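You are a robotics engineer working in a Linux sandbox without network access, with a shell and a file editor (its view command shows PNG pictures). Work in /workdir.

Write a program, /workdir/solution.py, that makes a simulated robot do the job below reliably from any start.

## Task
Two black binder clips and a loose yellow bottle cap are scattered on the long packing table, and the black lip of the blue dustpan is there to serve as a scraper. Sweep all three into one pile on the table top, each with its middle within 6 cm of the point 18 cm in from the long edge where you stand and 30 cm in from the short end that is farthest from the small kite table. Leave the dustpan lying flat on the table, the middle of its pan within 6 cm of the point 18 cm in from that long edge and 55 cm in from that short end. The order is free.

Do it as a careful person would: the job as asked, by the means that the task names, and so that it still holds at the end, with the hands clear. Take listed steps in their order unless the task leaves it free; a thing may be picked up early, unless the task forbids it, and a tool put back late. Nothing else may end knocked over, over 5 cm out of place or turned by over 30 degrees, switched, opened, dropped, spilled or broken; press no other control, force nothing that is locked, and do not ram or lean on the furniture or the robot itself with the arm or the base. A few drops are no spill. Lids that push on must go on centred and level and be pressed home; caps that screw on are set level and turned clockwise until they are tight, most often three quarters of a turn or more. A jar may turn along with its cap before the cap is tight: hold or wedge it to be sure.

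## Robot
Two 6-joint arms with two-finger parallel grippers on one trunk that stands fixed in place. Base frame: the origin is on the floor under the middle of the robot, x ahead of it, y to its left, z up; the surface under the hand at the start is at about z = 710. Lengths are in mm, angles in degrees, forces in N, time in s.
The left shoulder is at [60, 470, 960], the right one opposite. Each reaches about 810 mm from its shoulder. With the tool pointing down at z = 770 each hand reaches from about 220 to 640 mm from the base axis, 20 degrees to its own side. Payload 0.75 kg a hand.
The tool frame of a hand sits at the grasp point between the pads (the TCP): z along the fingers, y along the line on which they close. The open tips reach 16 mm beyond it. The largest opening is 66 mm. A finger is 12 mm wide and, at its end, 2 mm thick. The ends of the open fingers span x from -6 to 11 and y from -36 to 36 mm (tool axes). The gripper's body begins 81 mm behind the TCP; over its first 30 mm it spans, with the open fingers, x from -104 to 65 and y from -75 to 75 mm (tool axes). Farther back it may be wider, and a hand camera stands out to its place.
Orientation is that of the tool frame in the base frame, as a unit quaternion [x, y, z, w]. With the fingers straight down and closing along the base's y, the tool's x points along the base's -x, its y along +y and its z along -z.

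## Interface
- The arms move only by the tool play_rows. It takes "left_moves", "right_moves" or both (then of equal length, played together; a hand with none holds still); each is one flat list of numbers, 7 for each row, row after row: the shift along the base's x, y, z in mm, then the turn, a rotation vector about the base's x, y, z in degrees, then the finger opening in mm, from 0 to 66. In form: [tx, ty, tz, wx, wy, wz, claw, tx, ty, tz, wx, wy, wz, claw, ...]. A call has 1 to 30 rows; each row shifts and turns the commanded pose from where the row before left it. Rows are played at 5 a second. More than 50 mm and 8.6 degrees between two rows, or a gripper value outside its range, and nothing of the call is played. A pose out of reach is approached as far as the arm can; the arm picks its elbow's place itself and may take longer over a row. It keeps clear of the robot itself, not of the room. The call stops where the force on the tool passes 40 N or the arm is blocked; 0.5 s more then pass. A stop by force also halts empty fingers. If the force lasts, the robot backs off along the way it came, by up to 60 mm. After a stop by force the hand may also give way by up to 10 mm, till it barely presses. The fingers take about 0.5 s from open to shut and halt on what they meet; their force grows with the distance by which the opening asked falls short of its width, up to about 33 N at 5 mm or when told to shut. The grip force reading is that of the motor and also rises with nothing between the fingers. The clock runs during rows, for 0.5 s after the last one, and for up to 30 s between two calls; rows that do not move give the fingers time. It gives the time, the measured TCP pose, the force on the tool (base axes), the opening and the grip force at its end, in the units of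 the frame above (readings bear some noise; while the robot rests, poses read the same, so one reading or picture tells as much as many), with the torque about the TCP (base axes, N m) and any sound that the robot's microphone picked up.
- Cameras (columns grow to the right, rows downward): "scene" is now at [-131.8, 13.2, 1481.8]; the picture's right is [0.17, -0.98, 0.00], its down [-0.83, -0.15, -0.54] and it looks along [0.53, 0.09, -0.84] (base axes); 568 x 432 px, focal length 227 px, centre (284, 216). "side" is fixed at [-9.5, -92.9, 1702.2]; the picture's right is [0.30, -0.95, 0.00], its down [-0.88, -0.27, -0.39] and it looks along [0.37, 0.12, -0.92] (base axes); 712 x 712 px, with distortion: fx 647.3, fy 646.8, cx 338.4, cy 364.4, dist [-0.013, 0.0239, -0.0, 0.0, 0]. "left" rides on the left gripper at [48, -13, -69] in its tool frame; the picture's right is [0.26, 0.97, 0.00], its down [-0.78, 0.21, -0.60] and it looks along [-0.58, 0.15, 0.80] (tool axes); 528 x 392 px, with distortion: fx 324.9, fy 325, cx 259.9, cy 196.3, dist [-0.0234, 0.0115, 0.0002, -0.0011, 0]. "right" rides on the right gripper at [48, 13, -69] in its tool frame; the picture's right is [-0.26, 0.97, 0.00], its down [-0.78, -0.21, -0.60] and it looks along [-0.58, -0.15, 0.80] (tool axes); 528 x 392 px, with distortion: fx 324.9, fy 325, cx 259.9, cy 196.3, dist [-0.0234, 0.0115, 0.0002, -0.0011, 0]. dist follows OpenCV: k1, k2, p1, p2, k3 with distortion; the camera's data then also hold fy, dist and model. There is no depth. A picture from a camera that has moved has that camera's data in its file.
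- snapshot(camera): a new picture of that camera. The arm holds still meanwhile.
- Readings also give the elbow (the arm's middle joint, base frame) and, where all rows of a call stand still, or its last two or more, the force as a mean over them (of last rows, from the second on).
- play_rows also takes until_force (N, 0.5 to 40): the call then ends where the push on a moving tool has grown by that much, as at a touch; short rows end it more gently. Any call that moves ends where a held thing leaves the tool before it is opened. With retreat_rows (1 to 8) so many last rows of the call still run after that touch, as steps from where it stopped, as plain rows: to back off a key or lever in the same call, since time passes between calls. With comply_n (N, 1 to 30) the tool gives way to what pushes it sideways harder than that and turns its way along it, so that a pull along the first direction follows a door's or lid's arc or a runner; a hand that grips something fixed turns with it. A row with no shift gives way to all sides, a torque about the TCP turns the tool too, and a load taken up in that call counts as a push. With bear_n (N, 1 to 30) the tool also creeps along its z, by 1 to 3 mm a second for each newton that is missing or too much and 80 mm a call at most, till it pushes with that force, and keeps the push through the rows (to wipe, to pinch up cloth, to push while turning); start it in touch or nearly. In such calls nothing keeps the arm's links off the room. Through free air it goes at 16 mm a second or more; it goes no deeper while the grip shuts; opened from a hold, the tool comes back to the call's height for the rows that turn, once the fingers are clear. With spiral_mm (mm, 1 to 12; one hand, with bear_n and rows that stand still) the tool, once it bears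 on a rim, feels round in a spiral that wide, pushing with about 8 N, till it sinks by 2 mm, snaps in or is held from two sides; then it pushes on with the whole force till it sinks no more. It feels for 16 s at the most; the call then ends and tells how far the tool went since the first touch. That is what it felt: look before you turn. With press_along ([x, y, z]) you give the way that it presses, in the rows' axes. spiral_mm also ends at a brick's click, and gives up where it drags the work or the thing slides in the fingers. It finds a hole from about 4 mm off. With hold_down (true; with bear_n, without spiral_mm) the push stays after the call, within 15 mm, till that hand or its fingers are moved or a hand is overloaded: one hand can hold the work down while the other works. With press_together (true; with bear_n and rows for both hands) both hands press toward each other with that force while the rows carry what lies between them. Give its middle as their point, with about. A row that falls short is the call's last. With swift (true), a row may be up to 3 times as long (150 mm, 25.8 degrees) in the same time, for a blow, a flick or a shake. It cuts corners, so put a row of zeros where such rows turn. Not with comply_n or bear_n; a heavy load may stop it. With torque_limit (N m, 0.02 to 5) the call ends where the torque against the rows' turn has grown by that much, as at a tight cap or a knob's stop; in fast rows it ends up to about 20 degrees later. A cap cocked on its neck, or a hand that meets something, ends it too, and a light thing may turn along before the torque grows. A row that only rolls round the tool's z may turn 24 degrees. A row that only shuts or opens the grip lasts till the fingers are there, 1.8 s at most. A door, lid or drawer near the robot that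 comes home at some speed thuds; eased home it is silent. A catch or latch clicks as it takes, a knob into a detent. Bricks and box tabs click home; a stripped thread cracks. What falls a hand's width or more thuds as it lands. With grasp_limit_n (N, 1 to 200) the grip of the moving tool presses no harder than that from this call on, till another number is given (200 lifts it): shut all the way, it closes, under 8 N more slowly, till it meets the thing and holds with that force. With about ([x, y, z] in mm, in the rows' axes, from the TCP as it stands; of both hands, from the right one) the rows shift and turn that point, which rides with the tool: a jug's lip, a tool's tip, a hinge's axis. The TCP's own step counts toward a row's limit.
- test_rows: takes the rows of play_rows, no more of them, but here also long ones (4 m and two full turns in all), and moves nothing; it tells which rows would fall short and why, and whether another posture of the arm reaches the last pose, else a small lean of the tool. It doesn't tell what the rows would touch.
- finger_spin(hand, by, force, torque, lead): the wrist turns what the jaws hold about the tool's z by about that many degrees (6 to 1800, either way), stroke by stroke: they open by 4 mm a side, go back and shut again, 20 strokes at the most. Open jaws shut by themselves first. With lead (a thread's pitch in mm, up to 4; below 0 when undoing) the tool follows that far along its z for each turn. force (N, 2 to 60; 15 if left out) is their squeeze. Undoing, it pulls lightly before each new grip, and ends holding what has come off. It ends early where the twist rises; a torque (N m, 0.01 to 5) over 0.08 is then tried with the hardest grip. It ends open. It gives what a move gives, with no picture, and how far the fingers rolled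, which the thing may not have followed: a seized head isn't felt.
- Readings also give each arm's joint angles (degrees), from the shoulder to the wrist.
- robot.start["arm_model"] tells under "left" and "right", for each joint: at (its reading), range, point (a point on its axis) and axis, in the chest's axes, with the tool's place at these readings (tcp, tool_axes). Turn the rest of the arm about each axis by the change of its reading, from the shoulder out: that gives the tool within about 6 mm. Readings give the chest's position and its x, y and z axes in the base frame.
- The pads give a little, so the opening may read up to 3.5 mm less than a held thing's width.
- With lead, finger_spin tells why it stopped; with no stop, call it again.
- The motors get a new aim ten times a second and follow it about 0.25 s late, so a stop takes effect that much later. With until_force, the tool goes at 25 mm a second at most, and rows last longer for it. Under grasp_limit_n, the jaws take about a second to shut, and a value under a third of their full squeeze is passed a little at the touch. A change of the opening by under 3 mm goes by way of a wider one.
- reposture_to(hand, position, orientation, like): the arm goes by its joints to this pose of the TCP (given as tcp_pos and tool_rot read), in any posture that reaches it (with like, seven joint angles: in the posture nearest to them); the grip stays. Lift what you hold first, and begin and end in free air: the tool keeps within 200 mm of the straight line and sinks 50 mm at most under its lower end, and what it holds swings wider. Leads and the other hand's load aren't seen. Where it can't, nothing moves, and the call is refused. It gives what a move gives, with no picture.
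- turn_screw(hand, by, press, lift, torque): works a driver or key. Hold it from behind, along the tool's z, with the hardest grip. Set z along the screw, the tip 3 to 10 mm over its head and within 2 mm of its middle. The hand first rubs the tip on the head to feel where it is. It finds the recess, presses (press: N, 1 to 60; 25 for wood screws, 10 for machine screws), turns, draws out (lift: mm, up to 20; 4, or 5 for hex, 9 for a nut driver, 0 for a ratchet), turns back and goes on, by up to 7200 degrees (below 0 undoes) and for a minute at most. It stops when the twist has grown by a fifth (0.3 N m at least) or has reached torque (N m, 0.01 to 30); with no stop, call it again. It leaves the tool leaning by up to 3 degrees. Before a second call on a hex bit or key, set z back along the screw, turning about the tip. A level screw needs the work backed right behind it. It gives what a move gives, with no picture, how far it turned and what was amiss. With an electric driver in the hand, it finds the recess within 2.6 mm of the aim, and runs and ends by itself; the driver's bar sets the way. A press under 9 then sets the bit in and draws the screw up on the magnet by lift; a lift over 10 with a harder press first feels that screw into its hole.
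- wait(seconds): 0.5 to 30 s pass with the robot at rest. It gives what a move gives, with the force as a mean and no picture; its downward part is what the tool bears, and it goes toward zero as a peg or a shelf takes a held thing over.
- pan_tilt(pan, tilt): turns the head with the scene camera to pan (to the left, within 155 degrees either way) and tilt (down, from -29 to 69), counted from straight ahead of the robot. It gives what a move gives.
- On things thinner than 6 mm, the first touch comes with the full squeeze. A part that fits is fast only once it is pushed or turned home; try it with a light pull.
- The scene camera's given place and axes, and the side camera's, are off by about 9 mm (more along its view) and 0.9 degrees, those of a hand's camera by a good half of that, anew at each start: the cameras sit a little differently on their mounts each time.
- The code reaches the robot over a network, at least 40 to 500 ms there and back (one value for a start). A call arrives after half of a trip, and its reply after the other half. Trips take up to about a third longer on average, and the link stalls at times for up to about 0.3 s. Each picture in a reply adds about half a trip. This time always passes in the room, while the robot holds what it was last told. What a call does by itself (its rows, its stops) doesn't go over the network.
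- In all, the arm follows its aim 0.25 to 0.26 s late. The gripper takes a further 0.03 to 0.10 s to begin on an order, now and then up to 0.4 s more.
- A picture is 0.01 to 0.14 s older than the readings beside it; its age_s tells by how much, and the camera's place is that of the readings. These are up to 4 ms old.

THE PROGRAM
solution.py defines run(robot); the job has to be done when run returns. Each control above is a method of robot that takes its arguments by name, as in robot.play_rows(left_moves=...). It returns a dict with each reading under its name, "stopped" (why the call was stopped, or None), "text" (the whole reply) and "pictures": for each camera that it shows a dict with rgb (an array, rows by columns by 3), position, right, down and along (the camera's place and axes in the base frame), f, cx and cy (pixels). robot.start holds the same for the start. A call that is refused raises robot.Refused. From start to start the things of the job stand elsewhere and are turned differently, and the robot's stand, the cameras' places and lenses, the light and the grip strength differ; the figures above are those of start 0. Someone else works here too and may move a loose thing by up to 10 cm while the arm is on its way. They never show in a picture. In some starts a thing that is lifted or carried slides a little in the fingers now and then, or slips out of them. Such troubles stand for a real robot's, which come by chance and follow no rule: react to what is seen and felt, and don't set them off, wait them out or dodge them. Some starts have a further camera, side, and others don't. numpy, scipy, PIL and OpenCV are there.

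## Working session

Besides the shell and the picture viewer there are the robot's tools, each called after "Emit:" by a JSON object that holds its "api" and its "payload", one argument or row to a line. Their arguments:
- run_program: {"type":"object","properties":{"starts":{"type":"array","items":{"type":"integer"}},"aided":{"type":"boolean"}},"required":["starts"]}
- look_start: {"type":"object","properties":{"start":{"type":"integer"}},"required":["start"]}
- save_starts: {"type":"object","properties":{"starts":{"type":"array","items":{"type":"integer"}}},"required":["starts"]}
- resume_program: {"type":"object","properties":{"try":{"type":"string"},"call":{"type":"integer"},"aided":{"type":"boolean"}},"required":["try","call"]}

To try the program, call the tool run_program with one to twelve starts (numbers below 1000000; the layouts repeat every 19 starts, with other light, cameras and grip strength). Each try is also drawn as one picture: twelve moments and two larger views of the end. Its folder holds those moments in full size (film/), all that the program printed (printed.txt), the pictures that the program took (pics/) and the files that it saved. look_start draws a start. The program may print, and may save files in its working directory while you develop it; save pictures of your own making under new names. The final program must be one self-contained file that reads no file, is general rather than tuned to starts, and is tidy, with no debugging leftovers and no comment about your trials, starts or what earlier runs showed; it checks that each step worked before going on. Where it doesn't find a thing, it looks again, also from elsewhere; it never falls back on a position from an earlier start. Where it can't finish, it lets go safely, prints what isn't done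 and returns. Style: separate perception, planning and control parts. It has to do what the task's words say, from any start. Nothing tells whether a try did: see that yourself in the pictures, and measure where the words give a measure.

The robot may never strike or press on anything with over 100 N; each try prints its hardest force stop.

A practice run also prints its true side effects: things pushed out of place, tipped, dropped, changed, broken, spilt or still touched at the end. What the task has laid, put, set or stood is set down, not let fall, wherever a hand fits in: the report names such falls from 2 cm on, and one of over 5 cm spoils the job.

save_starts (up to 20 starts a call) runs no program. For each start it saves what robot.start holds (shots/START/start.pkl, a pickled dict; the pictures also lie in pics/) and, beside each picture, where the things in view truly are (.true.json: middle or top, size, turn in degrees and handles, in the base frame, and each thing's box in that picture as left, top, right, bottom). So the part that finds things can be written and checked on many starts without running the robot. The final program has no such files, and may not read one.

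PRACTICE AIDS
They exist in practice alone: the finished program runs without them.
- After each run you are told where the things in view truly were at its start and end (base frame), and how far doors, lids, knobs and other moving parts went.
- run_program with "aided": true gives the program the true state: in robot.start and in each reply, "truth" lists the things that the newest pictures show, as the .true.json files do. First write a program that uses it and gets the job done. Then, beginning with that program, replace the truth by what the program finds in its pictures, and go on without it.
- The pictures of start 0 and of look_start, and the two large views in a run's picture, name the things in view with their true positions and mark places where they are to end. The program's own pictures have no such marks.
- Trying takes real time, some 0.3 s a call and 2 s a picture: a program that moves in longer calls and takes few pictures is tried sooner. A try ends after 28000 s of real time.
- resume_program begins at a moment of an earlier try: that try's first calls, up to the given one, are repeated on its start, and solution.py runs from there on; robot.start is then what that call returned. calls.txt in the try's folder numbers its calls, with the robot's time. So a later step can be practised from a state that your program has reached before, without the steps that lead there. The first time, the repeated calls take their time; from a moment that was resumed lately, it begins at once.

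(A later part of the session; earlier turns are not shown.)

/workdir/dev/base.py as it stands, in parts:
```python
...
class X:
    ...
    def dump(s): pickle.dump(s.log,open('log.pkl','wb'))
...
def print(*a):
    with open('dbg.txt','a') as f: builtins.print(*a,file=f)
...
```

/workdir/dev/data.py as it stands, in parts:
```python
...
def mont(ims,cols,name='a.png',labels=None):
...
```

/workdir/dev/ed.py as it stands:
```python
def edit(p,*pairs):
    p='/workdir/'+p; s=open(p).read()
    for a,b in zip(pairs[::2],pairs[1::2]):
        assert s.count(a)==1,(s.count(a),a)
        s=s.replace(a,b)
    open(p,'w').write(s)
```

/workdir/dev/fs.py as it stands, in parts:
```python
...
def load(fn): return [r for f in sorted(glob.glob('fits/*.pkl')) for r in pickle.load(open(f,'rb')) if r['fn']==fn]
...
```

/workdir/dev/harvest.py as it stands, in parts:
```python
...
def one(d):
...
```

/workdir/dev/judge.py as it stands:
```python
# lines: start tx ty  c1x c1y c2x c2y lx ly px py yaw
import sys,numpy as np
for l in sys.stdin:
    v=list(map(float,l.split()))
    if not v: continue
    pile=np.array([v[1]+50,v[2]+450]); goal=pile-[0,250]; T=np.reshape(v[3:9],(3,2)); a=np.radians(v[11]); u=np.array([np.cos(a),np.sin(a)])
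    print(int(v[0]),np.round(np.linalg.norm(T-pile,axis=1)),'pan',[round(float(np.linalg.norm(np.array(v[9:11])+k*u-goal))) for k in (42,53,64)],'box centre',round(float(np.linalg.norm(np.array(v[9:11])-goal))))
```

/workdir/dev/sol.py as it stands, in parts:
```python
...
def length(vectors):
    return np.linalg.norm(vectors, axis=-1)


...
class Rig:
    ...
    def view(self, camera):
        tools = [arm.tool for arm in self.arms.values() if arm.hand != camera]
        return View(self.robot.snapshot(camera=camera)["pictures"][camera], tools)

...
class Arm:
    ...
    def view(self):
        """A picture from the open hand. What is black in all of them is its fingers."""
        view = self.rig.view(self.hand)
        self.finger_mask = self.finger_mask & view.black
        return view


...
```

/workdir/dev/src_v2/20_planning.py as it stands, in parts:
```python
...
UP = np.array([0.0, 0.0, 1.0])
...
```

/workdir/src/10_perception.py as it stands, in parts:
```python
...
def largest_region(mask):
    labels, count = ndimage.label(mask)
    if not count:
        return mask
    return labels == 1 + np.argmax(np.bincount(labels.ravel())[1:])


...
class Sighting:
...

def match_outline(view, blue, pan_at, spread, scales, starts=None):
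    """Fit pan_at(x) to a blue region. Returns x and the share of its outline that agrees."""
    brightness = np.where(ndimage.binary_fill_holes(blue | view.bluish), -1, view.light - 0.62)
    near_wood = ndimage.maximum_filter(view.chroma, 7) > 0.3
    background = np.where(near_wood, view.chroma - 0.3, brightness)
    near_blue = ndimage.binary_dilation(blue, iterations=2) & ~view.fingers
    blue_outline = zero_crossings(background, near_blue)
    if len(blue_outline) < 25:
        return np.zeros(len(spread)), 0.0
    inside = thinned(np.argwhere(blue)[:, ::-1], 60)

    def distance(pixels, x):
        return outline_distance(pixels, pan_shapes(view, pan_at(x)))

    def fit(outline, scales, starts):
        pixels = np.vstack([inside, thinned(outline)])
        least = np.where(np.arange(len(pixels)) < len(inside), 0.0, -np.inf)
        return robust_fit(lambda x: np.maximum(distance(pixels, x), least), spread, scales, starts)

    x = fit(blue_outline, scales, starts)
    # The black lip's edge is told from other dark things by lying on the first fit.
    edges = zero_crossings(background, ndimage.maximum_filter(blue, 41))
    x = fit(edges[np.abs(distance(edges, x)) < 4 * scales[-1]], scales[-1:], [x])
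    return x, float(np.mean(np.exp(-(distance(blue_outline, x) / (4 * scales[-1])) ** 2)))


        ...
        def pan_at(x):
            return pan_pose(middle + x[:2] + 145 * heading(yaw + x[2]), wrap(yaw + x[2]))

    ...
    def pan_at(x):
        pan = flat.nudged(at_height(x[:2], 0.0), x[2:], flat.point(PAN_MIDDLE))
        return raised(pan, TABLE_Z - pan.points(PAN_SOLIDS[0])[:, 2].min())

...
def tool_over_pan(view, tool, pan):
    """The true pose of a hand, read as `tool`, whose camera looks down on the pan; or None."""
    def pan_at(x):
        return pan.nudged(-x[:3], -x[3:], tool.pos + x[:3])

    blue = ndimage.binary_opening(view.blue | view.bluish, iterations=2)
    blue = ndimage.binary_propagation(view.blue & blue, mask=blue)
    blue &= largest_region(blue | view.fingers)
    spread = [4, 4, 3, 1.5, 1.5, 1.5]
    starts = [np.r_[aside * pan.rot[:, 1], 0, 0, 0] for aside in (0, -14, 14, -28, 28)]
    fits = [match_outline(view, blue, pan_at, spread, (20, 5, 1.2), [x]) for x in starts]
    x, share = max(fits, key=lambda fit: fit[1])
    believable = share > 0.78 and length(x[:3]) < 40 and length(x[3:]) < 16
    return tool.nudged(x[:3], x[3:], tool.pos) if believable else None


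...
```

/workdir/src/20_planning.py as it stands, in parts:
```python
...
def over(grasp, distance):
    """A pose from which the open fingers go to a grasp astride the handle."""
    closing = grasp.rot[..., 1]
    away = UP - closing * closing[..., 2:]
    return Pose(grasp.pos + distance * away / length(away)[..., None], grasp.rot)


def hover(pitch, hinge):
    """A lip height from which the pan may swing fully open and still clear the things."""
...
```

```bash
cd /workdir && python dev/judge.py <<'EOF'
3800 350 -310 395 165 421 119 387 120 390 -69 -61
3803 350 -310 395 146 406 117 367 132 381 -63 -60
3806 350 -210 398 256 409 212 382 217 388 29 -63
3808 350 -360 413 110 402 74 374 63 380 -119 -61
3810 300 -360 337 122 354 77 328 72 336 -119 -61
3811 350 -360 423 124 414 72 374 82 385 -107 -61
3813 350 -310 421 178 416 118 384 117 388 -71 -60
5701 300 -410 333 64 383 48 357 10 351 -164 -76
5702 350 -410 398 59 439 17 399 27 385 -144 -61
5705 350 -310 403 175 411 134 377 118 386 -69 -61
5716 300 -360 337 101 375 105 336 70 345 -107 -76
5717 250 -310 326 149 339 105 294 127 339 -56 -104
EOF
cut -c1-150 runs/019_start3808/dbg.txt | grep -v ' hold ' | sed -n '20,140p'
```

```text
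3800 [25. 30. 24.] pan [11, 17, 26] box centre 42
3803 [ 8. 24. 34.] pan [11, 8, 15] box centre 51
3806 [16. 29. 29.] pan [7, 15, 25] box centre 41
3808 [24. 16. 37.] pan [4, 8, 19] box centre 46
3810 [35. 14. 28.] pan [8, 13, 23] box centre 43
3811 [41. 23. 27.] pan [17, 13, 16] box centre 55
3813 [43. 27. 28.] pan [9, 16, 26] box centre 41
5701 [29. 34. 31.] pan [12, 15, 23] box centre 46
5702 [19. 45. 13.] pan [30, 22, 19] box centre 68
5705 [35. 13. 32.] pan [8, 13, 23] box centre 43
5716 [17. 29. 24.] pan [13, 8, 14] box centre 53
5717 [28. 52. 14.] pan [32, 26, 25] box centre 67
 28  54.7     r 8 tcp(457,-365,950) op21 F16
 30  56.0     r 2 tcp(452,-357,934) op21 F4
 31  57.3     r 4 tcp(455,-352,903) op21 F15
 32  59.9     r 10 tcp(442,-227,901) op21 F17
 33  62.7     r 11 tcp(425,-94,900) op21 F25
 34  63.6     r 2 tcp(421,-113,898) op22 F26
 35  65.6     r 7 tcp(428,-116,976) op22 F11
 37  66.6     r 1 tcp(405,-116,980) op22 F28
 38  66.6 SEEN cap(314,61):92 clip(401,66):23 clip(329,339):259
 38  66.6 LAY right lip (462,-263) yaw -60 lean 8 slide (0)
 39  75.8     r 27 tcp(366,-99,952) op22 F22
 41  78.8     r 11 tcp(359,-81,830) op22 F18
 42  80.6     r 6 tcp(348,-58,774) op22 F18
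 43  81.6     r 2 tcp(345,-54,757) op22 F18
 44  83.1     r 3 tcp(344,-52,756) op66 F12
 47  89.8 SEEN cap(314,61):92 clip(401,66):23 clip(329,339):259
 47  89.8 PICK left lean 24 slide 0 pan lip (454,-263) yaw -62.1
 50  94.2   over (-2.3,2.9,-1.7) (0.9,-1.5,-2.8)
 55  99.9     l 3 tcp(348,-60,753) op21 F1
 56 101.1     l 3 tcp(349,-62,772) op22 F11
 57 104.1     l 12 tcp(356,-78,902) op21 F12
 58 104.1 SEEN cap(314,61):91 clip(401,66):23 clip(329,339):259
 58 104.1 SWEEP left drag (314,405)->(379,120) yaw 113 pitch 55 skew 11 bank 0 score 258 exp (315,59) (401,66) (396,109)
 59 111.2     l 30 tcp(372,300,975) op21 F15
 60 112.0     l 1 tcp(372,313,977) op21 F16
 62 113.3     l 2 tcp(363,322,956) op21 F16
 63 114.8     l 5 tcp(363,323,924) op22 F15
 64 117.8     l 12 tcp(404,180,922) op21 F16
 65 121.0     l 12 tcp(429,33,922) op21 F19
 66 122.0     l 2 tcp(425,52,925) op21 F25
 67 123.7     l 6 tcp(432,52,972) op21 F11
 69 125.3     l 4 tcp(490,126,969) op21 F22
 70 125.3 SEEN cap(314,61):92 clip(410,36):54 clip(383,113):29
 70 125.3 SWEEP left drag (270,47)->(348,72) yaw -162 pitch 47 skew 0 bank 0 score 127 exp (379,82) (410,36) (383,113)
 71 132.4     l 30 tcp(388,135,973) op21 F11
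 72 137.3     l 22 tcp(401,94,974) op21 F24
 74 138.8     l 3 tcp(396,86,948) op21 F1
 75 140.3     l 5 tcp(394,85,918) op21 F22
 76 141.7     l 4 tcp(431,94,916) op21 F23
 77 143.1     l 4 tcp(472,113,914) op21 F24
 78 144.0     l 2 tcp(456,108,914) op21 F27
 79 146.4     l 9 tcp(452,102,977) op21 F13
 81 148.2     l 5 tcp(518,200,978) op21 F26
 82 148.2 SEEN cap(381,84):21 clip(410,36):54 clip(385,115):30
 82 148.2 SWEEP left drag (422,-36)->(408,50) yaw -80 pitch 39 skew 0 bank 0 score 110 exp (381,84) (405,70) (385,115)
 83 152.0     l 14 tcp(402,120,980) op21 F31
 85 153.8     l 5 tcp(399,118,924) op21 F25
 86 155.4     l 5 tcp(403,115,896) op21 F23
 87 156.8     l 4 tcp(392,158,895) op22 F21
 88 158.2     l 4 tcp(387,205,892) op22 F20
 89 159.1     l 2 tcp(395,185,891) op22 F18
 90 161.5     l 9 tcp(390,180,958) op21 F11
 92 163.1     l 4 tcp(485,162,954) op21 F27
 93 163.1 SEEN cap(378,85):23 clip(406,74):16 clip(373,149):65
 93 163.1 SWEEP left drag (324,209)->(344,115) yaw 102 pitch 47 skew 0 bank 0 score 99 exp (378,85) (406,74) (382,104)
 94 170.1     l 30 tcp(379,86,974) op21 F25
 95 170.9     l 1 tcp(376,83,976) op21 F24
 97 172.3     l 3 tcp(360,85,942) op21 F22
 98 173.9     l 5 tcp(355,84,913) op22 F19
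 99 175.2     l 4 tcp(370,38,909) op22 F20
100 176.6     l 4 tcp(376,-8,910) op21 F23
101 177.6     l 2 tcp(370,8,911) op21 F24
102 180.2     l 10 tcp(378,11,976) op21 F27
104 181.9     l 5 tcp(482,81,976) op21 F12
105 181.9 SEEN cap(370,70):37 clip(418,27):64 clip(376,99):27
105 181.9 SWEEP left drag (451,-39)->(408,49) yaw -53 pitch 39 skew 11 bank 0 score 91 exp (370,70) (397,66) (376,99)
106 188.9     l 30 tcp(387,135,983) op21 F31
107 190.0     l 3 tcp(364,91,983) op21 F34
109 191.9     l 5 tcp(368,86,918) op21 F29
110 193.4     l 5 tcp(372,83,893) op22 F26
111 195.0     l 5 tcp(349,128,887) op22 F24
112 196.4     l 4 tcp(328,175,889) op21 F20
113 197.4     l 2 tcp(340,157,888) op21 F19
114 200.1     l 11 tcp(334,155,955) op21 F12
116 201.7     l 4 tcp(407,204,960) op21 F21
117 201.7 SEEN cap(371,69):36 clip(400,68):21 clip(352,136):67
117 201.7 LAY left lip (462,-231) yaw -60 lean 16 slide (0)
118 208.1     l 9 tcp(365,-34,919) op21 F28
120 211.1     l 10 tcp(368,-50,825) op22 F31
121 212.9     l 6 tcp(353,-28,763) op22 F8
122 213.9     l 2 tcp(355,-32,758) op22 F27
123 215.4     l 3 tcp(353,-28,744) op66 F9
126 220.0 SEEN cap(371,68):37 clip(400,69):20 clip(352,136):67
126 220.0 PICK left lean 24 slide 0 pan lip (466,-235) yaw -61.2
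129 226.4   over (-3.7,17.8,5.9) (-4.7,0.4,-5.8)
132 231.6     l 3 tcp(362,-61,777) op66 F2 STOP stopped in row 3 (left hand): the force on the tool passed its limit at 40 N (the readings are from af
132 231.6 PRINT Trying again: the left arm stopped: stopped in row 3 (left hand): the force on the tool passed its limit at 40 N (the readings are fro
134 235.2 SEEN cap(371,68):36 clip(400,68):21 clip(352,136):67
134 235.2 PICK left lean 24 slide 0 pan lip (477,-243) yaw -59.3
137 241.6   over (-4.2,15.2,15.9) (-4.1,3.4,-5.9)
139 245.5     l 4 tcp(372,-75,776) op66 F1 STOP stopped in row 4 (left hand): the force on the tool passed its limit at 40 N (the readings are from af
139 245.5 PRINT Trying again: the left arm stopped: stopped in row 4 (left hand): the force on the tool passed its limit at 40 N (the readings are fro
141 249.3 SEEN cap(371,68):36 clip(400,69):20 clip(352,136):67
141 249.3 PICK left lean 24 slide 0 pan lip (490,-260) yaw -57.8
144 255.8   over (-5.5,13.8,15.2) (-3.5,3.2,-5.4)
146 259.8     l 4 tcp(379,-92,776) op66 F8 STOP stopped in row 4 (left hand): the force on the tool passed its limit at 40 N (the readings are from af
146 259.8 PRINT Trying again: the left arm stopped: stopped in row 4 (left hand): the force on the tool passed its limit at 40 N (the readings are fro
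148 263.5 SEEN cap(371,68):36 clip(400,69):20 clip(352,136):67
148 263.5 PICK left lean 24 slide 0 pan lip (504,-272) yaw -55.6
151 270.1   over (1.2,18.6,11.1) (-4.8,3.3,-6.4)
153 273.9     l 3 tcp(376,-112,776) op66 F10 STOP stopped in row 3 (left hand): the force on the tool passed its limit at 40 N (the readings are from 
153 273.9 PRINT Trying again: the left arm stopped: stopped in row 3 (left hand): the force on the tool passed its limit at 40 N (the readings are fro
155 277.7 SEEN cap(371,68):36 clip(400,69):20 clip(352,136):67
155 277.7 PICK right lean 8 slide 0 pan lip (516,-282) yaw -53.4
158 286.0   over (-1.5,-1.1,1.2) (1.0,1.6,-3.9)
162 291.0     r 3 tcp(377,-91,747) op20 F8
163 292.1     r 3 tcp(380,-95,773) op20 F18
164 295.9     r 16 tcp(415,-140,943) op20 F12
165 295.9 SEEN cap(371,69):36 clip(400,69):20 clip(352,136):67
165 295.9 LAY right lip (462,-263) yaw -60 lean 8 slide (0)
166 300.6     r 3 tcp(367,-97,940) op20 F22
168 303.6     r 11 tcp(356,-73,817) op20 F19
169 305.1     r 5 tcp(344,-56,760) op20 F17
170 306.1     r 2 tcp(343,-50,747) op20 F21
171 307.7     r 3 tcp(343,-48,743) op66 F17
174 314.2 SEEN cap(371,68):36 clip(400,69):20 clip(352,136):67
174 314.2 PICK left lean 24 slide 0 pan lip (453,-258) yaw -61.8
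177 318.7   over (-6.5,14.1,18.6) (-3.1,3.6,-5.1)
179 322.5     l 4 tcp(354,-83,776) op66 F1 STOP stopped in row 4 (left hand): the force on the tool passed its limit at 40 N (the readings are from af
179 322.5 PRINT Trying again: the left arm stopped: stopped in row 4 (left hand): the force on the tool passed its limit at 40 N (the readings are fro
181 326.2 SEEN cap(371,68):36 clip(400,69):20 clip(352,136):67
```

View /workdir/runs/019_start3808/film.png

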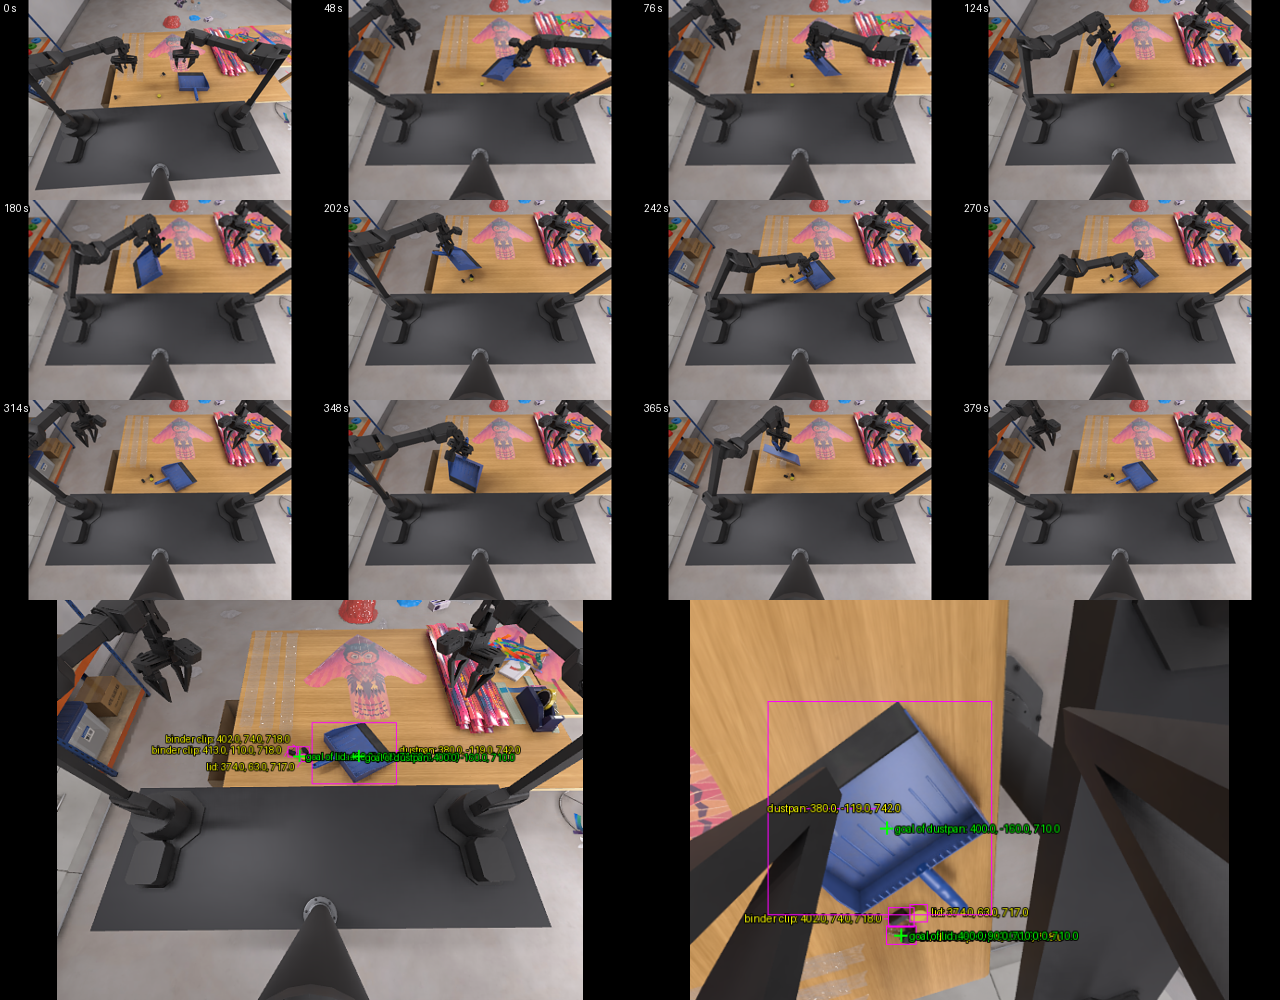

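```bash
cd /workdir/dev && python harvest.py '019*' && cat > fs3.py <<'EOF'
from fs import *
def two(r):
    o=one(r); return o,[(c[3],c[2]) for c in calls],calls[0][0]
if __name__=='__main__':
    R=[r for r in load('tool_over_pan') if any(a in r['run'] for a in sys.argv[1:])]
    with Pool(2) as p: O=p.map(two,R)
    ims=[];lab=[]
    for r,(o,C,b) in zip(R,O):
        S=np.array([c[0] for c in C]); x=C[S.argmax()][1]
        print(o['run'],o['n'],o['ok'],S,x,'camshift',r['cam'][0]-np.array(r['pic']['position']))
        im=np.array(r['pic']['rgb'],np.uint8)
        for q in o['o']: cv2.circle(im,tuple(((q+.5)).astype(int).tolist()),1,(255,0,0),-1)
        for s in o['shapes']: cv2.polylines(im,[cv2.convexHull(((s+.5)).astype(np.int32))],True,(0,255,0))
        ims.append(im); lab.append(o['run']+' %d'%o['n'])
    mont(ims[:12],3,name='top2.png',labels=lab[:12])
EOF
python fs3.py 3808
```

```text
019_start3808 9 True [0.98 0.98 0.98 0.98 0.64] [-3.57 -0.83 -1.32  1.3   0.95 -4.13] camshift [ 4.03  0.82 -5.03]
019_start3808 50 True [0.85 0.85 0.85 0.85 0.85] [-2.34  2.92 -1.74  0.88 -1.47 -2.82] camshift [ 3.84  0.93 -3.62]
019_start3808 129 True [0.89 0.89 0.89 0.89 0.89] [-3.7  17.78  5.86 -4.68  0.41 -5.76] camshift [ 3.39  0.98 -3.4 ]
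019_start3808 137 True [0.88 0.88 0.88 0.88 0.88] [-4.16 15.22 15.92 -4.06  3.39 -5.91] camshift [ 3.55  2.   -3.12]
019_start3808 144 True [0.89 0.89 0.89 0.89 0.89] [-5.47 13.79 15.21 -3.47  3.24 -5.38] camshift [ 3.83  2.15 -2.37]
019_start3808 151 True [0.93 0.93 0.93 0.93 0.93] [ 1.21 18.64 11.15 -4.84  3.33 -6.39] camshift [ 4.19  2.02 -2.5 ]
019_start3808 158 True [0.99 0.99 0.73 0.99 0.73] [-1.46 -1.14  1.22  0.97  1.62 -3.88] camshift [ 4.39 -3.33 -4.82]
019_start3808 177 True [0.92 0.92 0.92 0.92 0.92] [-6.5  14.1  18.63 -3.1   3.58 -5.14] camshift [ 3.46  1.67 -3.4 ]
019_start3808 184 True [0.86 0.86 0.86 0.86 0.86] [-3.1   2.36  0.86  1.29 -0.89 -2.67] camshift [ 3.65  1.95 -3.36]
```

View /workdir/pics/top2.png

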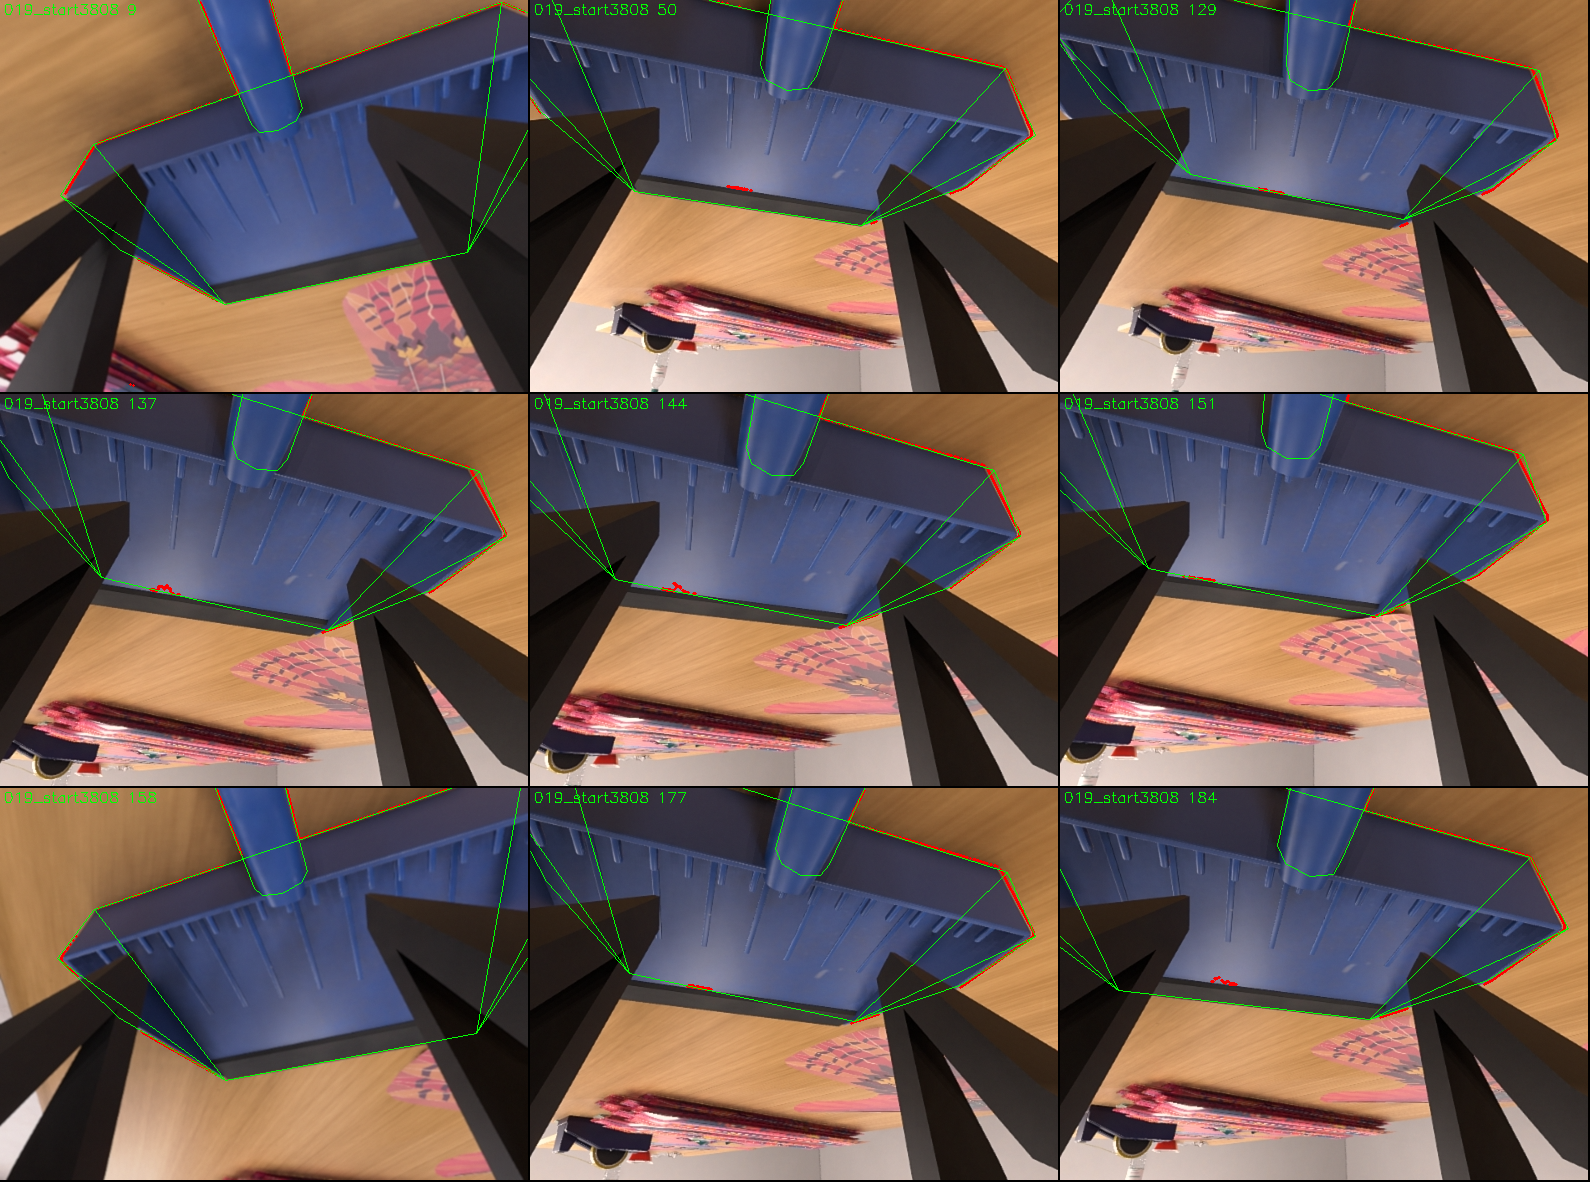

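```bash
cd /workdir/dev && cat > fs4.py <<'EOF'
from fs import *
def two(r):
    o=one(r); return o,[(c[3],c[2]) for c in calls]
if __name__=='__main__':
    R=load('tool_over_pan')
    with Pool(2) as p: O=p.map(two,R)
    D={(o['run'],o['n']):max(C,key=lambda c:c[0]) for o,C in O}; pickle.dump(D,open(sys.argv[1],'wb'))
    old=pickle.load(open(sys.argv[-1],'rb')); ims=[];lab=[]
    print(len(O),np.percentile([d[0] for d in D.values()],[0,1,5,50]))
    for r,(o,C) in zip(R,O):
        k=o['run'],o['n']; s,x=D[k]; x0=old.get(k,D[k])[1]
        if not o['ok'] or s<0.86 or length((x-x0)[:3])>2.5:
            print(*k,o['ok'],np.array([c[0] for c in C]),x,x0)
            im=np.array(r['pic']['rgb'],np.uint8)
            for q in o['o']: cv2.circle(im,tuple(((q+.5)).astype(int).tolist()),1,(255,0,0),-1)
            for s in o['shapes']: cv2.polylines(im,[cv2.convexHull(((s+.5)).astype(np.int32))],True,(0,255,0))
            ims.append(im); lab.append(o['run']+' %d'%o['n'])
    if ims: mont(ims[:16],4,name='top2.png',labels=lab[:16])
EOF
export OMP_NUM_THREADS=1; python fs4.py top_old.pkl; python - <<'EOF'
from ed import edit
edit('src/10_perception.py',
'''    blue &= largest_region(blue | view.fingers)
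''','''    blue &= largest_region(blue | view.fingers)
    lip = view.black & (view.chroma < 0.3) & ndimage.maximum_filter(blue, 51) & ~view.fingers
    whole = ndimage.binary_propagation(blue, mask=ndimage.binary_closing(blue | lip) | blue)
''','match_outline(view, blue, pan_at, spread, (20, 5, 1.2), [x])','match_outline(view, whole, pan_at, spread, (20, 5, 1.2), [x])',
'ndimage.maximum_filter(blue, 41))','ndimage.maximum_filter(blue, 41) & ~view.fingers)')
edit('src/20_planning.py',
'''    """A pose from which the open fingers go to a grasp astride the handle."""
    closing = grasp.rot[..., 1]
    away = UP - closing * closing[..., 2:]
''','''    """A pose from which the open fingers go to a grasp astride the handle.

    They go in lengthwise, but straight down where they lean over the pan's rear wall.
    """
    back, fingers = grasp.rot[..., 0], grasp.rot[..., 2]
    away = fingers * fingers[..., 2:] + back * np.maximum(back[..., 2:], 0.0)
''')
EOF
./build.sh dev; python fs4.py top_new.pkl top_old.pkl
```

```text
165 [0.74 0.76 0.88 0.96]
017_start6 44 True [0.84 0.84 0.69 0.84 0.69] [ 4.33 -0.77  0.19 -2.36 -0.89 -0.73] [ 4.33 -0.77  0.19 -2.36 -0.89 -0.73]
018_start3815 28 True [0.83 0.83 0.83 0.83 0.83] [-2.09 -0.01 -2.91  1.46 -1.2  -3.19] [-2.09 -0.01 -2.91  1.46 -1.2  -3.19]
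019_start3808 50 True [0.85 0.85 0.85 0.85 0.85] [-2.34  2.92 -1.74  0.88 -1.47 -2.82] [-2.34  2.92 -1.74  0.88 -1.47 -2.82]
019_start5716 140 False [0.74 0.74 0.74 0.74 0.74] [ 1.17  6.91 -2.15  0.16  0.49 -0.39] [ 1.17  6.91 -2.15  0.16  0.49 -0.39]
019_start5716 143 False [0.77 0.77 0.77 0.77 0.77] [ 0.48  8.52 -2.68 -0.19  0.42 -1.25] [ 0.48  8.52 -2.68 -0.19  0.42 -1.25]
019_start5716 148 False [0.74 0.74 0.74 0.74 0.74] [ 1.28  6.7  -2.88  0.17  0.3  -0.31] [ 1.28  6.7  -2.88  0.17  0.3  -0.31]
019_start5716 151 True [0.8 0.8 0.8 0.8 0.8] [ 2.49 10.7  -3.11 -0.58  0.69 -1.78] [ 2.49 10.7  -3.11 -0.58  0.69 -1.78]
165 [0.59 0.75 0.81 0.97]
015_start102 9 True [0.83 0.83 0.83 0.83 0.83] [ 2.06 -1.34  1.18 -0.16  3.38 -3.79] [ 1.95 -1.34  0.96 -0.19  3.36 -3.78]
015_start17 140 True [0.84 0.84 0.84 0.84 0.84] [-1.34  0.71 -0.48 -1.99 -0.18  1.14] [-1.39  0.58 -0.45 -1.92 -0.17  1.12]
015_start7 9 True [0.83 0.83 0.83 0.83 0.83] [ 2.65 -2.58  1.69 -0.22  3.17 -3.95] [ 3.37 -2.65  3.01  0.01  3.06 -3.88]
016_start1901 10 False [0.76 0.76 0.76 0.76 0.76] [ 4.47  4.64 -0.23 -3.96  1.69  2.99] [ 5.05  1.46 -0.42 -2.59  2.04  2.82]
016_start1910 9 True [0.83 0.83 0.83 0.83 0.83] [-0.59  4.48  0.97  2.36  1.65  3.56] [-0.32  4.46 -0.02  2.24  1.98  3.39]
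016_start1914 50 True [0.96 0.96 0.96 0.96 0.96] [-5.7  -3.84  0.39 -1.97 -2.44 -2.16] [-8.3  -5.39  0.51 -1.59 -2.94 -1.88]
017_start1901 10 True [0.82 0.82 0.82 0.82 0.82] [ 2.07  1.63  0.38 -1.98  1.43  3.27] [ 2.03  1.66 -0.01 -2.07  1.46  3.26]
017_start1901 23 True [0.9 0.9 0.9 0.9 0.9] [ 4.13 10.39 -3.51 -7.61  1.34  3.49] [ 5.28  1.11  0.05 -2.66  1.55  3.38]
017_start1901 80 True [0.98 0.98 0.98 0.98 0.98] [13.43 16.86 -4.22  1.61  3.08  2.92] [16.03 19.14 -6.83  1.04  3.02  2.55]
017_start1914 74 True [0.97 0.97 0.97 0.97 0.97] [-10.42  -7.05   0.04  -1.22  -3.45  -0.97] [-4.81 -2.77 -0.37 -2.11 -2.33 -2.39]
017_start6 9 True [0.89 0.89 0.49 0.89 0.49] [-0.52 -6.23  2.11 -2.15 -0.73  0.26] [-5.47 -5.56  2.24 -2.73 -0.56  0.06]
017_start7 9 True [0.8 0.8 0.8 0.8 0.8] [ 0.93 12.73 18.54 -1.35 -1.11 -0.95] [ 4.67  1.74  3.09  0.41  3.93 -3.19]
017_start7 21 False [0.78 0.78 0.64 0.78 0.64] [-11.33   9.31  -1.99  -5.17  -5.06   0.19] [-2.33  2.57 -3.73 -2.36  2.83 -3.58]
017_start7 33 False [0.59 0.59 0.59 0.59 0.59] [-0.44 -0.34 -0.33 -2.02  0.51 -2.96] [ 3.21 -2.29  0.16 -1.    3.33 -4.13]
018_start3801 10 True [0.84 0.84 0.84 0.84 0.84] [ 3.78  2.72  0.87 -2.29  1.35  2.36] [ 3.99  2.47 -0.6  -2.51  1.66  2.28]
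018_start3815 28 True [0.87 0.87 0.87 0.87 0.87] [-0.42  3.12 -3.27  0.76 -0.91 -3.82] [-2.09 -0.01 -2.91  1.46 -1.2  -3.19]
018_start3818 30 True [0.92 0.92 0.92 0.92 0.92] [-1.82  2.1  -5.65  1.16 -0.08  2.26] [-1.26  4.15 -0.23  1.68  1.46  1.5 ]
019_start3808 129 True [0.97 0.97 0.97 0.97 0.97] [-1.53  2.53 -2.07  0.8  -1.49 -2.93] [-3.7  17.78  5.86 -4.68  0.41 -5.76]
019_start3808 137 True [0.98 0.98 0.98 0.98 0.98] [-2.38  2.1  -0.44  1.15 -1.03 -2.91] [-4.16 15.22 15.92 -4.06  3.39 -5.91]
019_start3808 144 True [0.98 0.98 0.98 0.98 0.98] [-3.02  2.28 -0.25  1.26 -1.05 -2.62] [-5.47 13.79 15.21 -3.47  3.24 -5.38]
019_start3808 151 True [0.97 0.97 0.97 0.97 0.97] [ 1.52  5.72 -2.11  0.44 -0.67 -3.36] [ 1.21 18.64 11.15 -4.84  3.33 -6.39]
019_start3808 177 True [0.97 0.97 0.97 0.97 0.97] [-3.04  1.87 -0.07  1.33 -1.31 -2.34] [-6.5  14.1  18.63 -3.1   3.58 -5.14]
019_start3810 9 True [0.86 0.86 0.86 0.86 0.86] [-1.66 15.29 -2.08 -3.04  2.52  3.51] [-1.51  5.22  0.05  1.89  2.53  3.32]
019_start3810 39 True [0.8 0.8 0.8 0.8 0.8] [-2.37  7.7  -3.71 -3.48 -1.91 -2.81] [-3.34  0.85 -2.    0.21 -2.3  -2.64]
019_start5716 140 False [0.75 0.75 0.75 0.75 0.75] [ 1.14  6.72 -2.86  0.13  0.25 -0.25] [ 1.17  6.91 -2.15  0.16  0.49 -0.39]
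019_start5716 143 False [0.75 0.75 0.75 0.75 0.75] [ 2.07 10.9  -2.67 -0.57  0.73 -1.78] [ 0.48  8.52 -2.68 -0.19  0.42 -1.25]
019_start5716 148 False [0.74 0.74 0.74 0.74 0.74] [ 1.21  6.71 -2.91  0.16  0.27 -0.31] [ 1.28  6.7  -2.88  0.17  0.3  -0.31]
019_start5716 151 False [0.75 0.75 0.75 0.75 0.75] [ 2.41 10.83 -3.14 -0.6   0.67 -1.79] [ 2.49 10.7  -3.11 -0.58  0.69 -1.78]
019_start5717 64 True [0.84 0.84 0.84 0.84 0.84] [-2.23  0.1  -0.13 -1.39  0.05  2.04] [-2.25  0.13 -0.27 -1.38  0.05  1.9 ]
```

View /workdir/pics/top2.png

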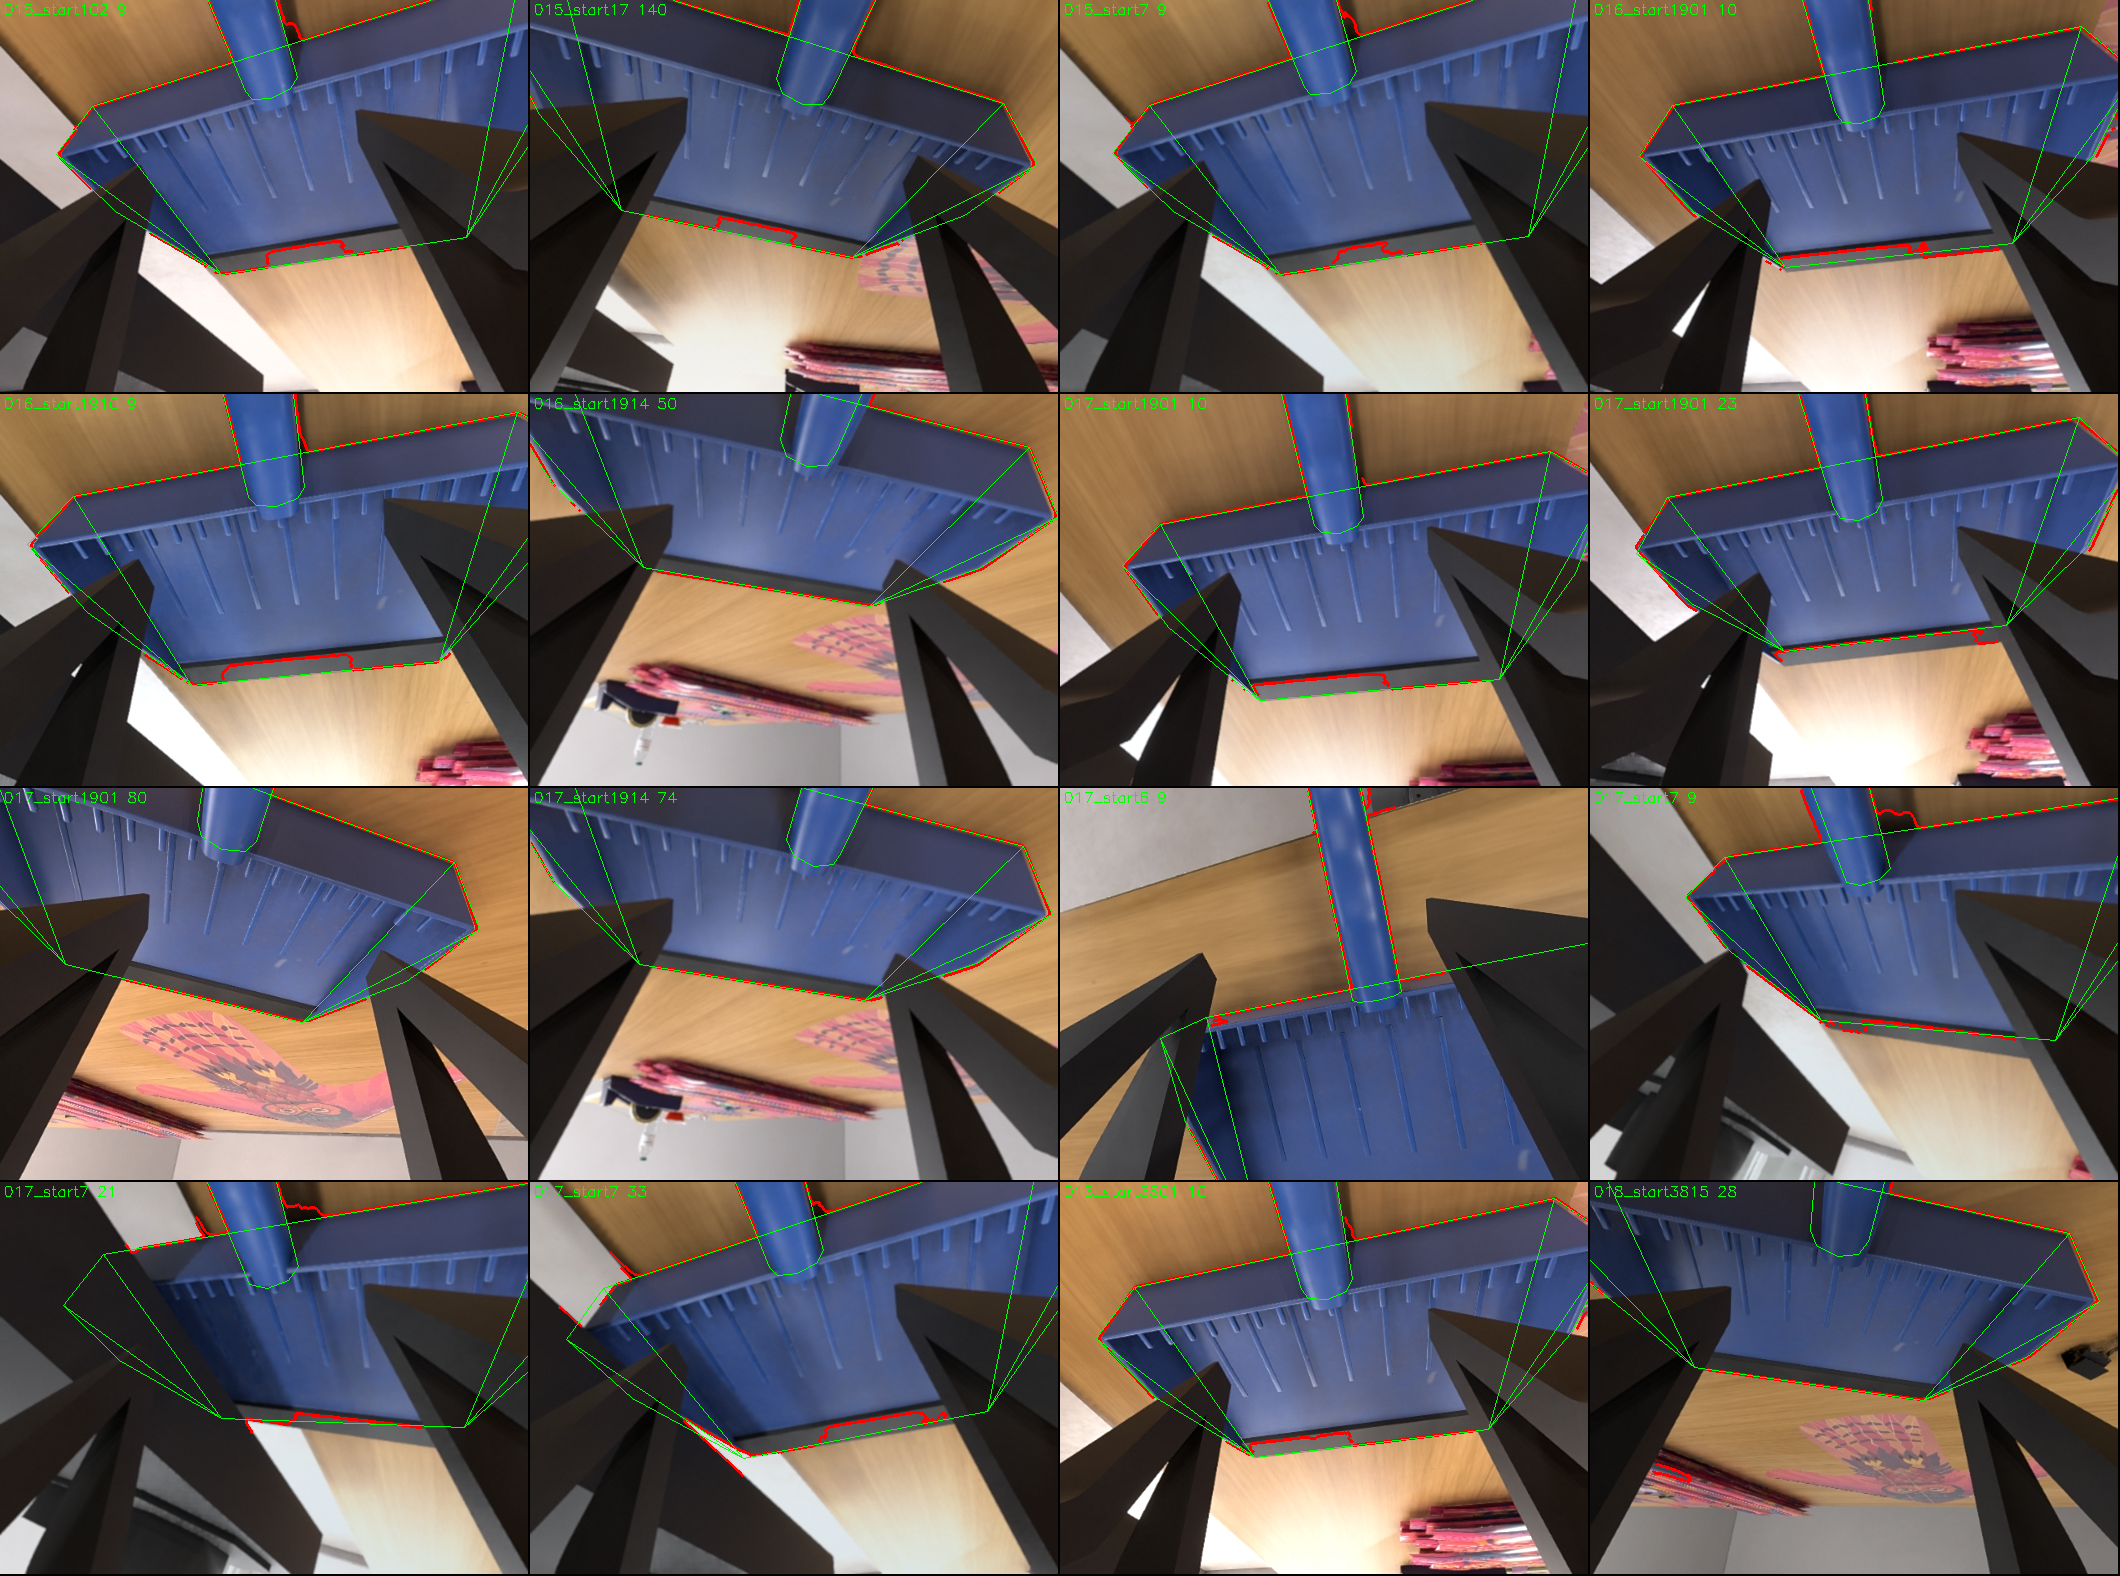

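```bash
cd /workdir/dev && export OMP_NUM_THREADS=1; python - <<'EOF'
from ed import edit
edit('src/10_perception.py',
'''    lip = view.black & (view.chroma < 0.3) & ndimage.maximum_filter(blue, 51) & ~view.fingers
    whole = ndimage.binary_propagation(blue, mask=ndimage.binary_closing(blue | lip) | blue)
''','','match_outline(view, whole,','match_outline(view, blue,',
'''def match_outline(view, blue, pan_at, spread, scales, starts=None):
    """Fit pan_at(x) to a blue region. Returns x and the share of its outline that agrees."""
    brightness = np.where(ndimage.binary_fill_holes(blue | view.bluish), -1, view.light - 0.62)
    near_wood = ndimage.maximum_filter(view.chroma, 7) > 0.3
    background = np.where(near_wood, view.chroma - 0.3, brightness)
''','''def pan_background(view, blue):
    """Above 0 on wood and on the pale floor; below 0 on the pan, even where it glares."""
    pan = blue | view.bluish | (view.black & ndimage.maximum_filter(blue, 61) & ~view.fingers)
    paleness = np.where(ndimage.binary_fill_holes(pan) & ~view.black, -1, view.light - 0.62)
    return np.where(ndimage.maximum_filter(view.chroma, 7) > 0.3, view.chroma - 0.3, paleness)


def match_outline(view, blue, pan_at, spread, scales, starts=None):
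    """Fit pan_at(x) to a blue region. Returns x and the share of its outline that agrees."""
    background = pan_background(view, blue)
''')
edit('dev/fs.py','''    brightness = np.where(ndimage.binary_fill_holes(blue | view.bluish), -1, view.light - 0.62)
    near_wood = ndimage.maximum_filter(view.chroma, 7) > 0.3
    background = np.where(near_wood, view.chroma - 0.3, brightness)
''','''    background = sol.pan_background(view, blue)
''')
EOF
./build.sh dev; python fs4.py top_A.pkl top_old.pkl
```

```text
165 [0.78 0.79 0.89 0.96]
017_start6 44 True [0.84 0.84 0.69 0.84 0.69] [ 4.35 -0.74  0.35 -2.36 -0.86 -0.73] [ 4.33 -0.77  0.19 -2.36 -0.89 -0.73]
018_start3807 9 True [0.99 0.99 0.99 0.99 0.99] [-0.4   0.73  4.71  0.12  1.85 -2.99] [ 0.64 -0.88  1.67  0.37  2.98 -3.34]
018_start3815 28 True [0.83 0.83 0.83 0.83 0.83] [-0.42  3.12 -3.27  0.76 -0.91 -3.82] [-2.09 -0.01 -2.91  1.46 -1.2  -3.19]
019_start3808 129 True [0.96 0.96 0.96 0.96 0.96] [-1.56  2.56 -1.88  0.81 -1.44 -2.96] [-3.7  17.78  5.86 -4.68  0.41 -5.76]
019_start3808 137 True [0.96 0.96 0.96 0.96 0.96] [-2.39  2.11 -0.39  1.15 -1.02 -2.92] [-4.16 15.22 15.92 -4.06  3.39 -5.91]
019_start3808 144 True [0.96 0.96 0.96 0.96 0.96] [-3.05  2.32 -0.06  1.26 -0.98 -2.66] [-5.47 13.79 15.21 -3.47  3.24 -5.38]
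019_start3808 151 True [0.97 0.97 0.97 0.97 0.97] [ 1.27  5.46 -2.33  0.48 -0.8  -3.24] [ 1.21 18.64 11.15 -4.84  3.33 -6.39]
019_start3808 177 True [0.96 0.96 0.96 0.96 0.96] [-3.21  2.01  0.51  1.34 -1.13 -2.47] [-6.5  14.1  18.63 -3.1   3.58 -5.14]
019_start5716 140 False [0.78 0.78 0.78 0.78 0.78] [ 1.14  6.72 -2.87  0.13  0.25 -0.25] [ 1.17  6.91 -2.15  0.16  0.49 -0.39]
019_start5716 143 True [0.83 0.83 0.83 0.83 0.83] [ 2.06 10.91 -2.67 -0.57  0.73 -1.78] [ 0.48  8.52 -2.68 -0.19  0.42 -1.25]
019_start5716 148 False [0.78 0.78 0.78 0.78 0.78] [ 1.22  6.71 -2.91  0.16  0.28 -0.31] [ 1.28  6.7  -2.88  0.17  0.3  -0.31]
019_start5716 151 True [0.8 0.8 0.8 0.8 0.8] [ 2.41 10.84 -3.14 -0.6   0.67 -1.79] [ 2.49 10.7  -3.11 -0.58  0.69 -1.78]
```

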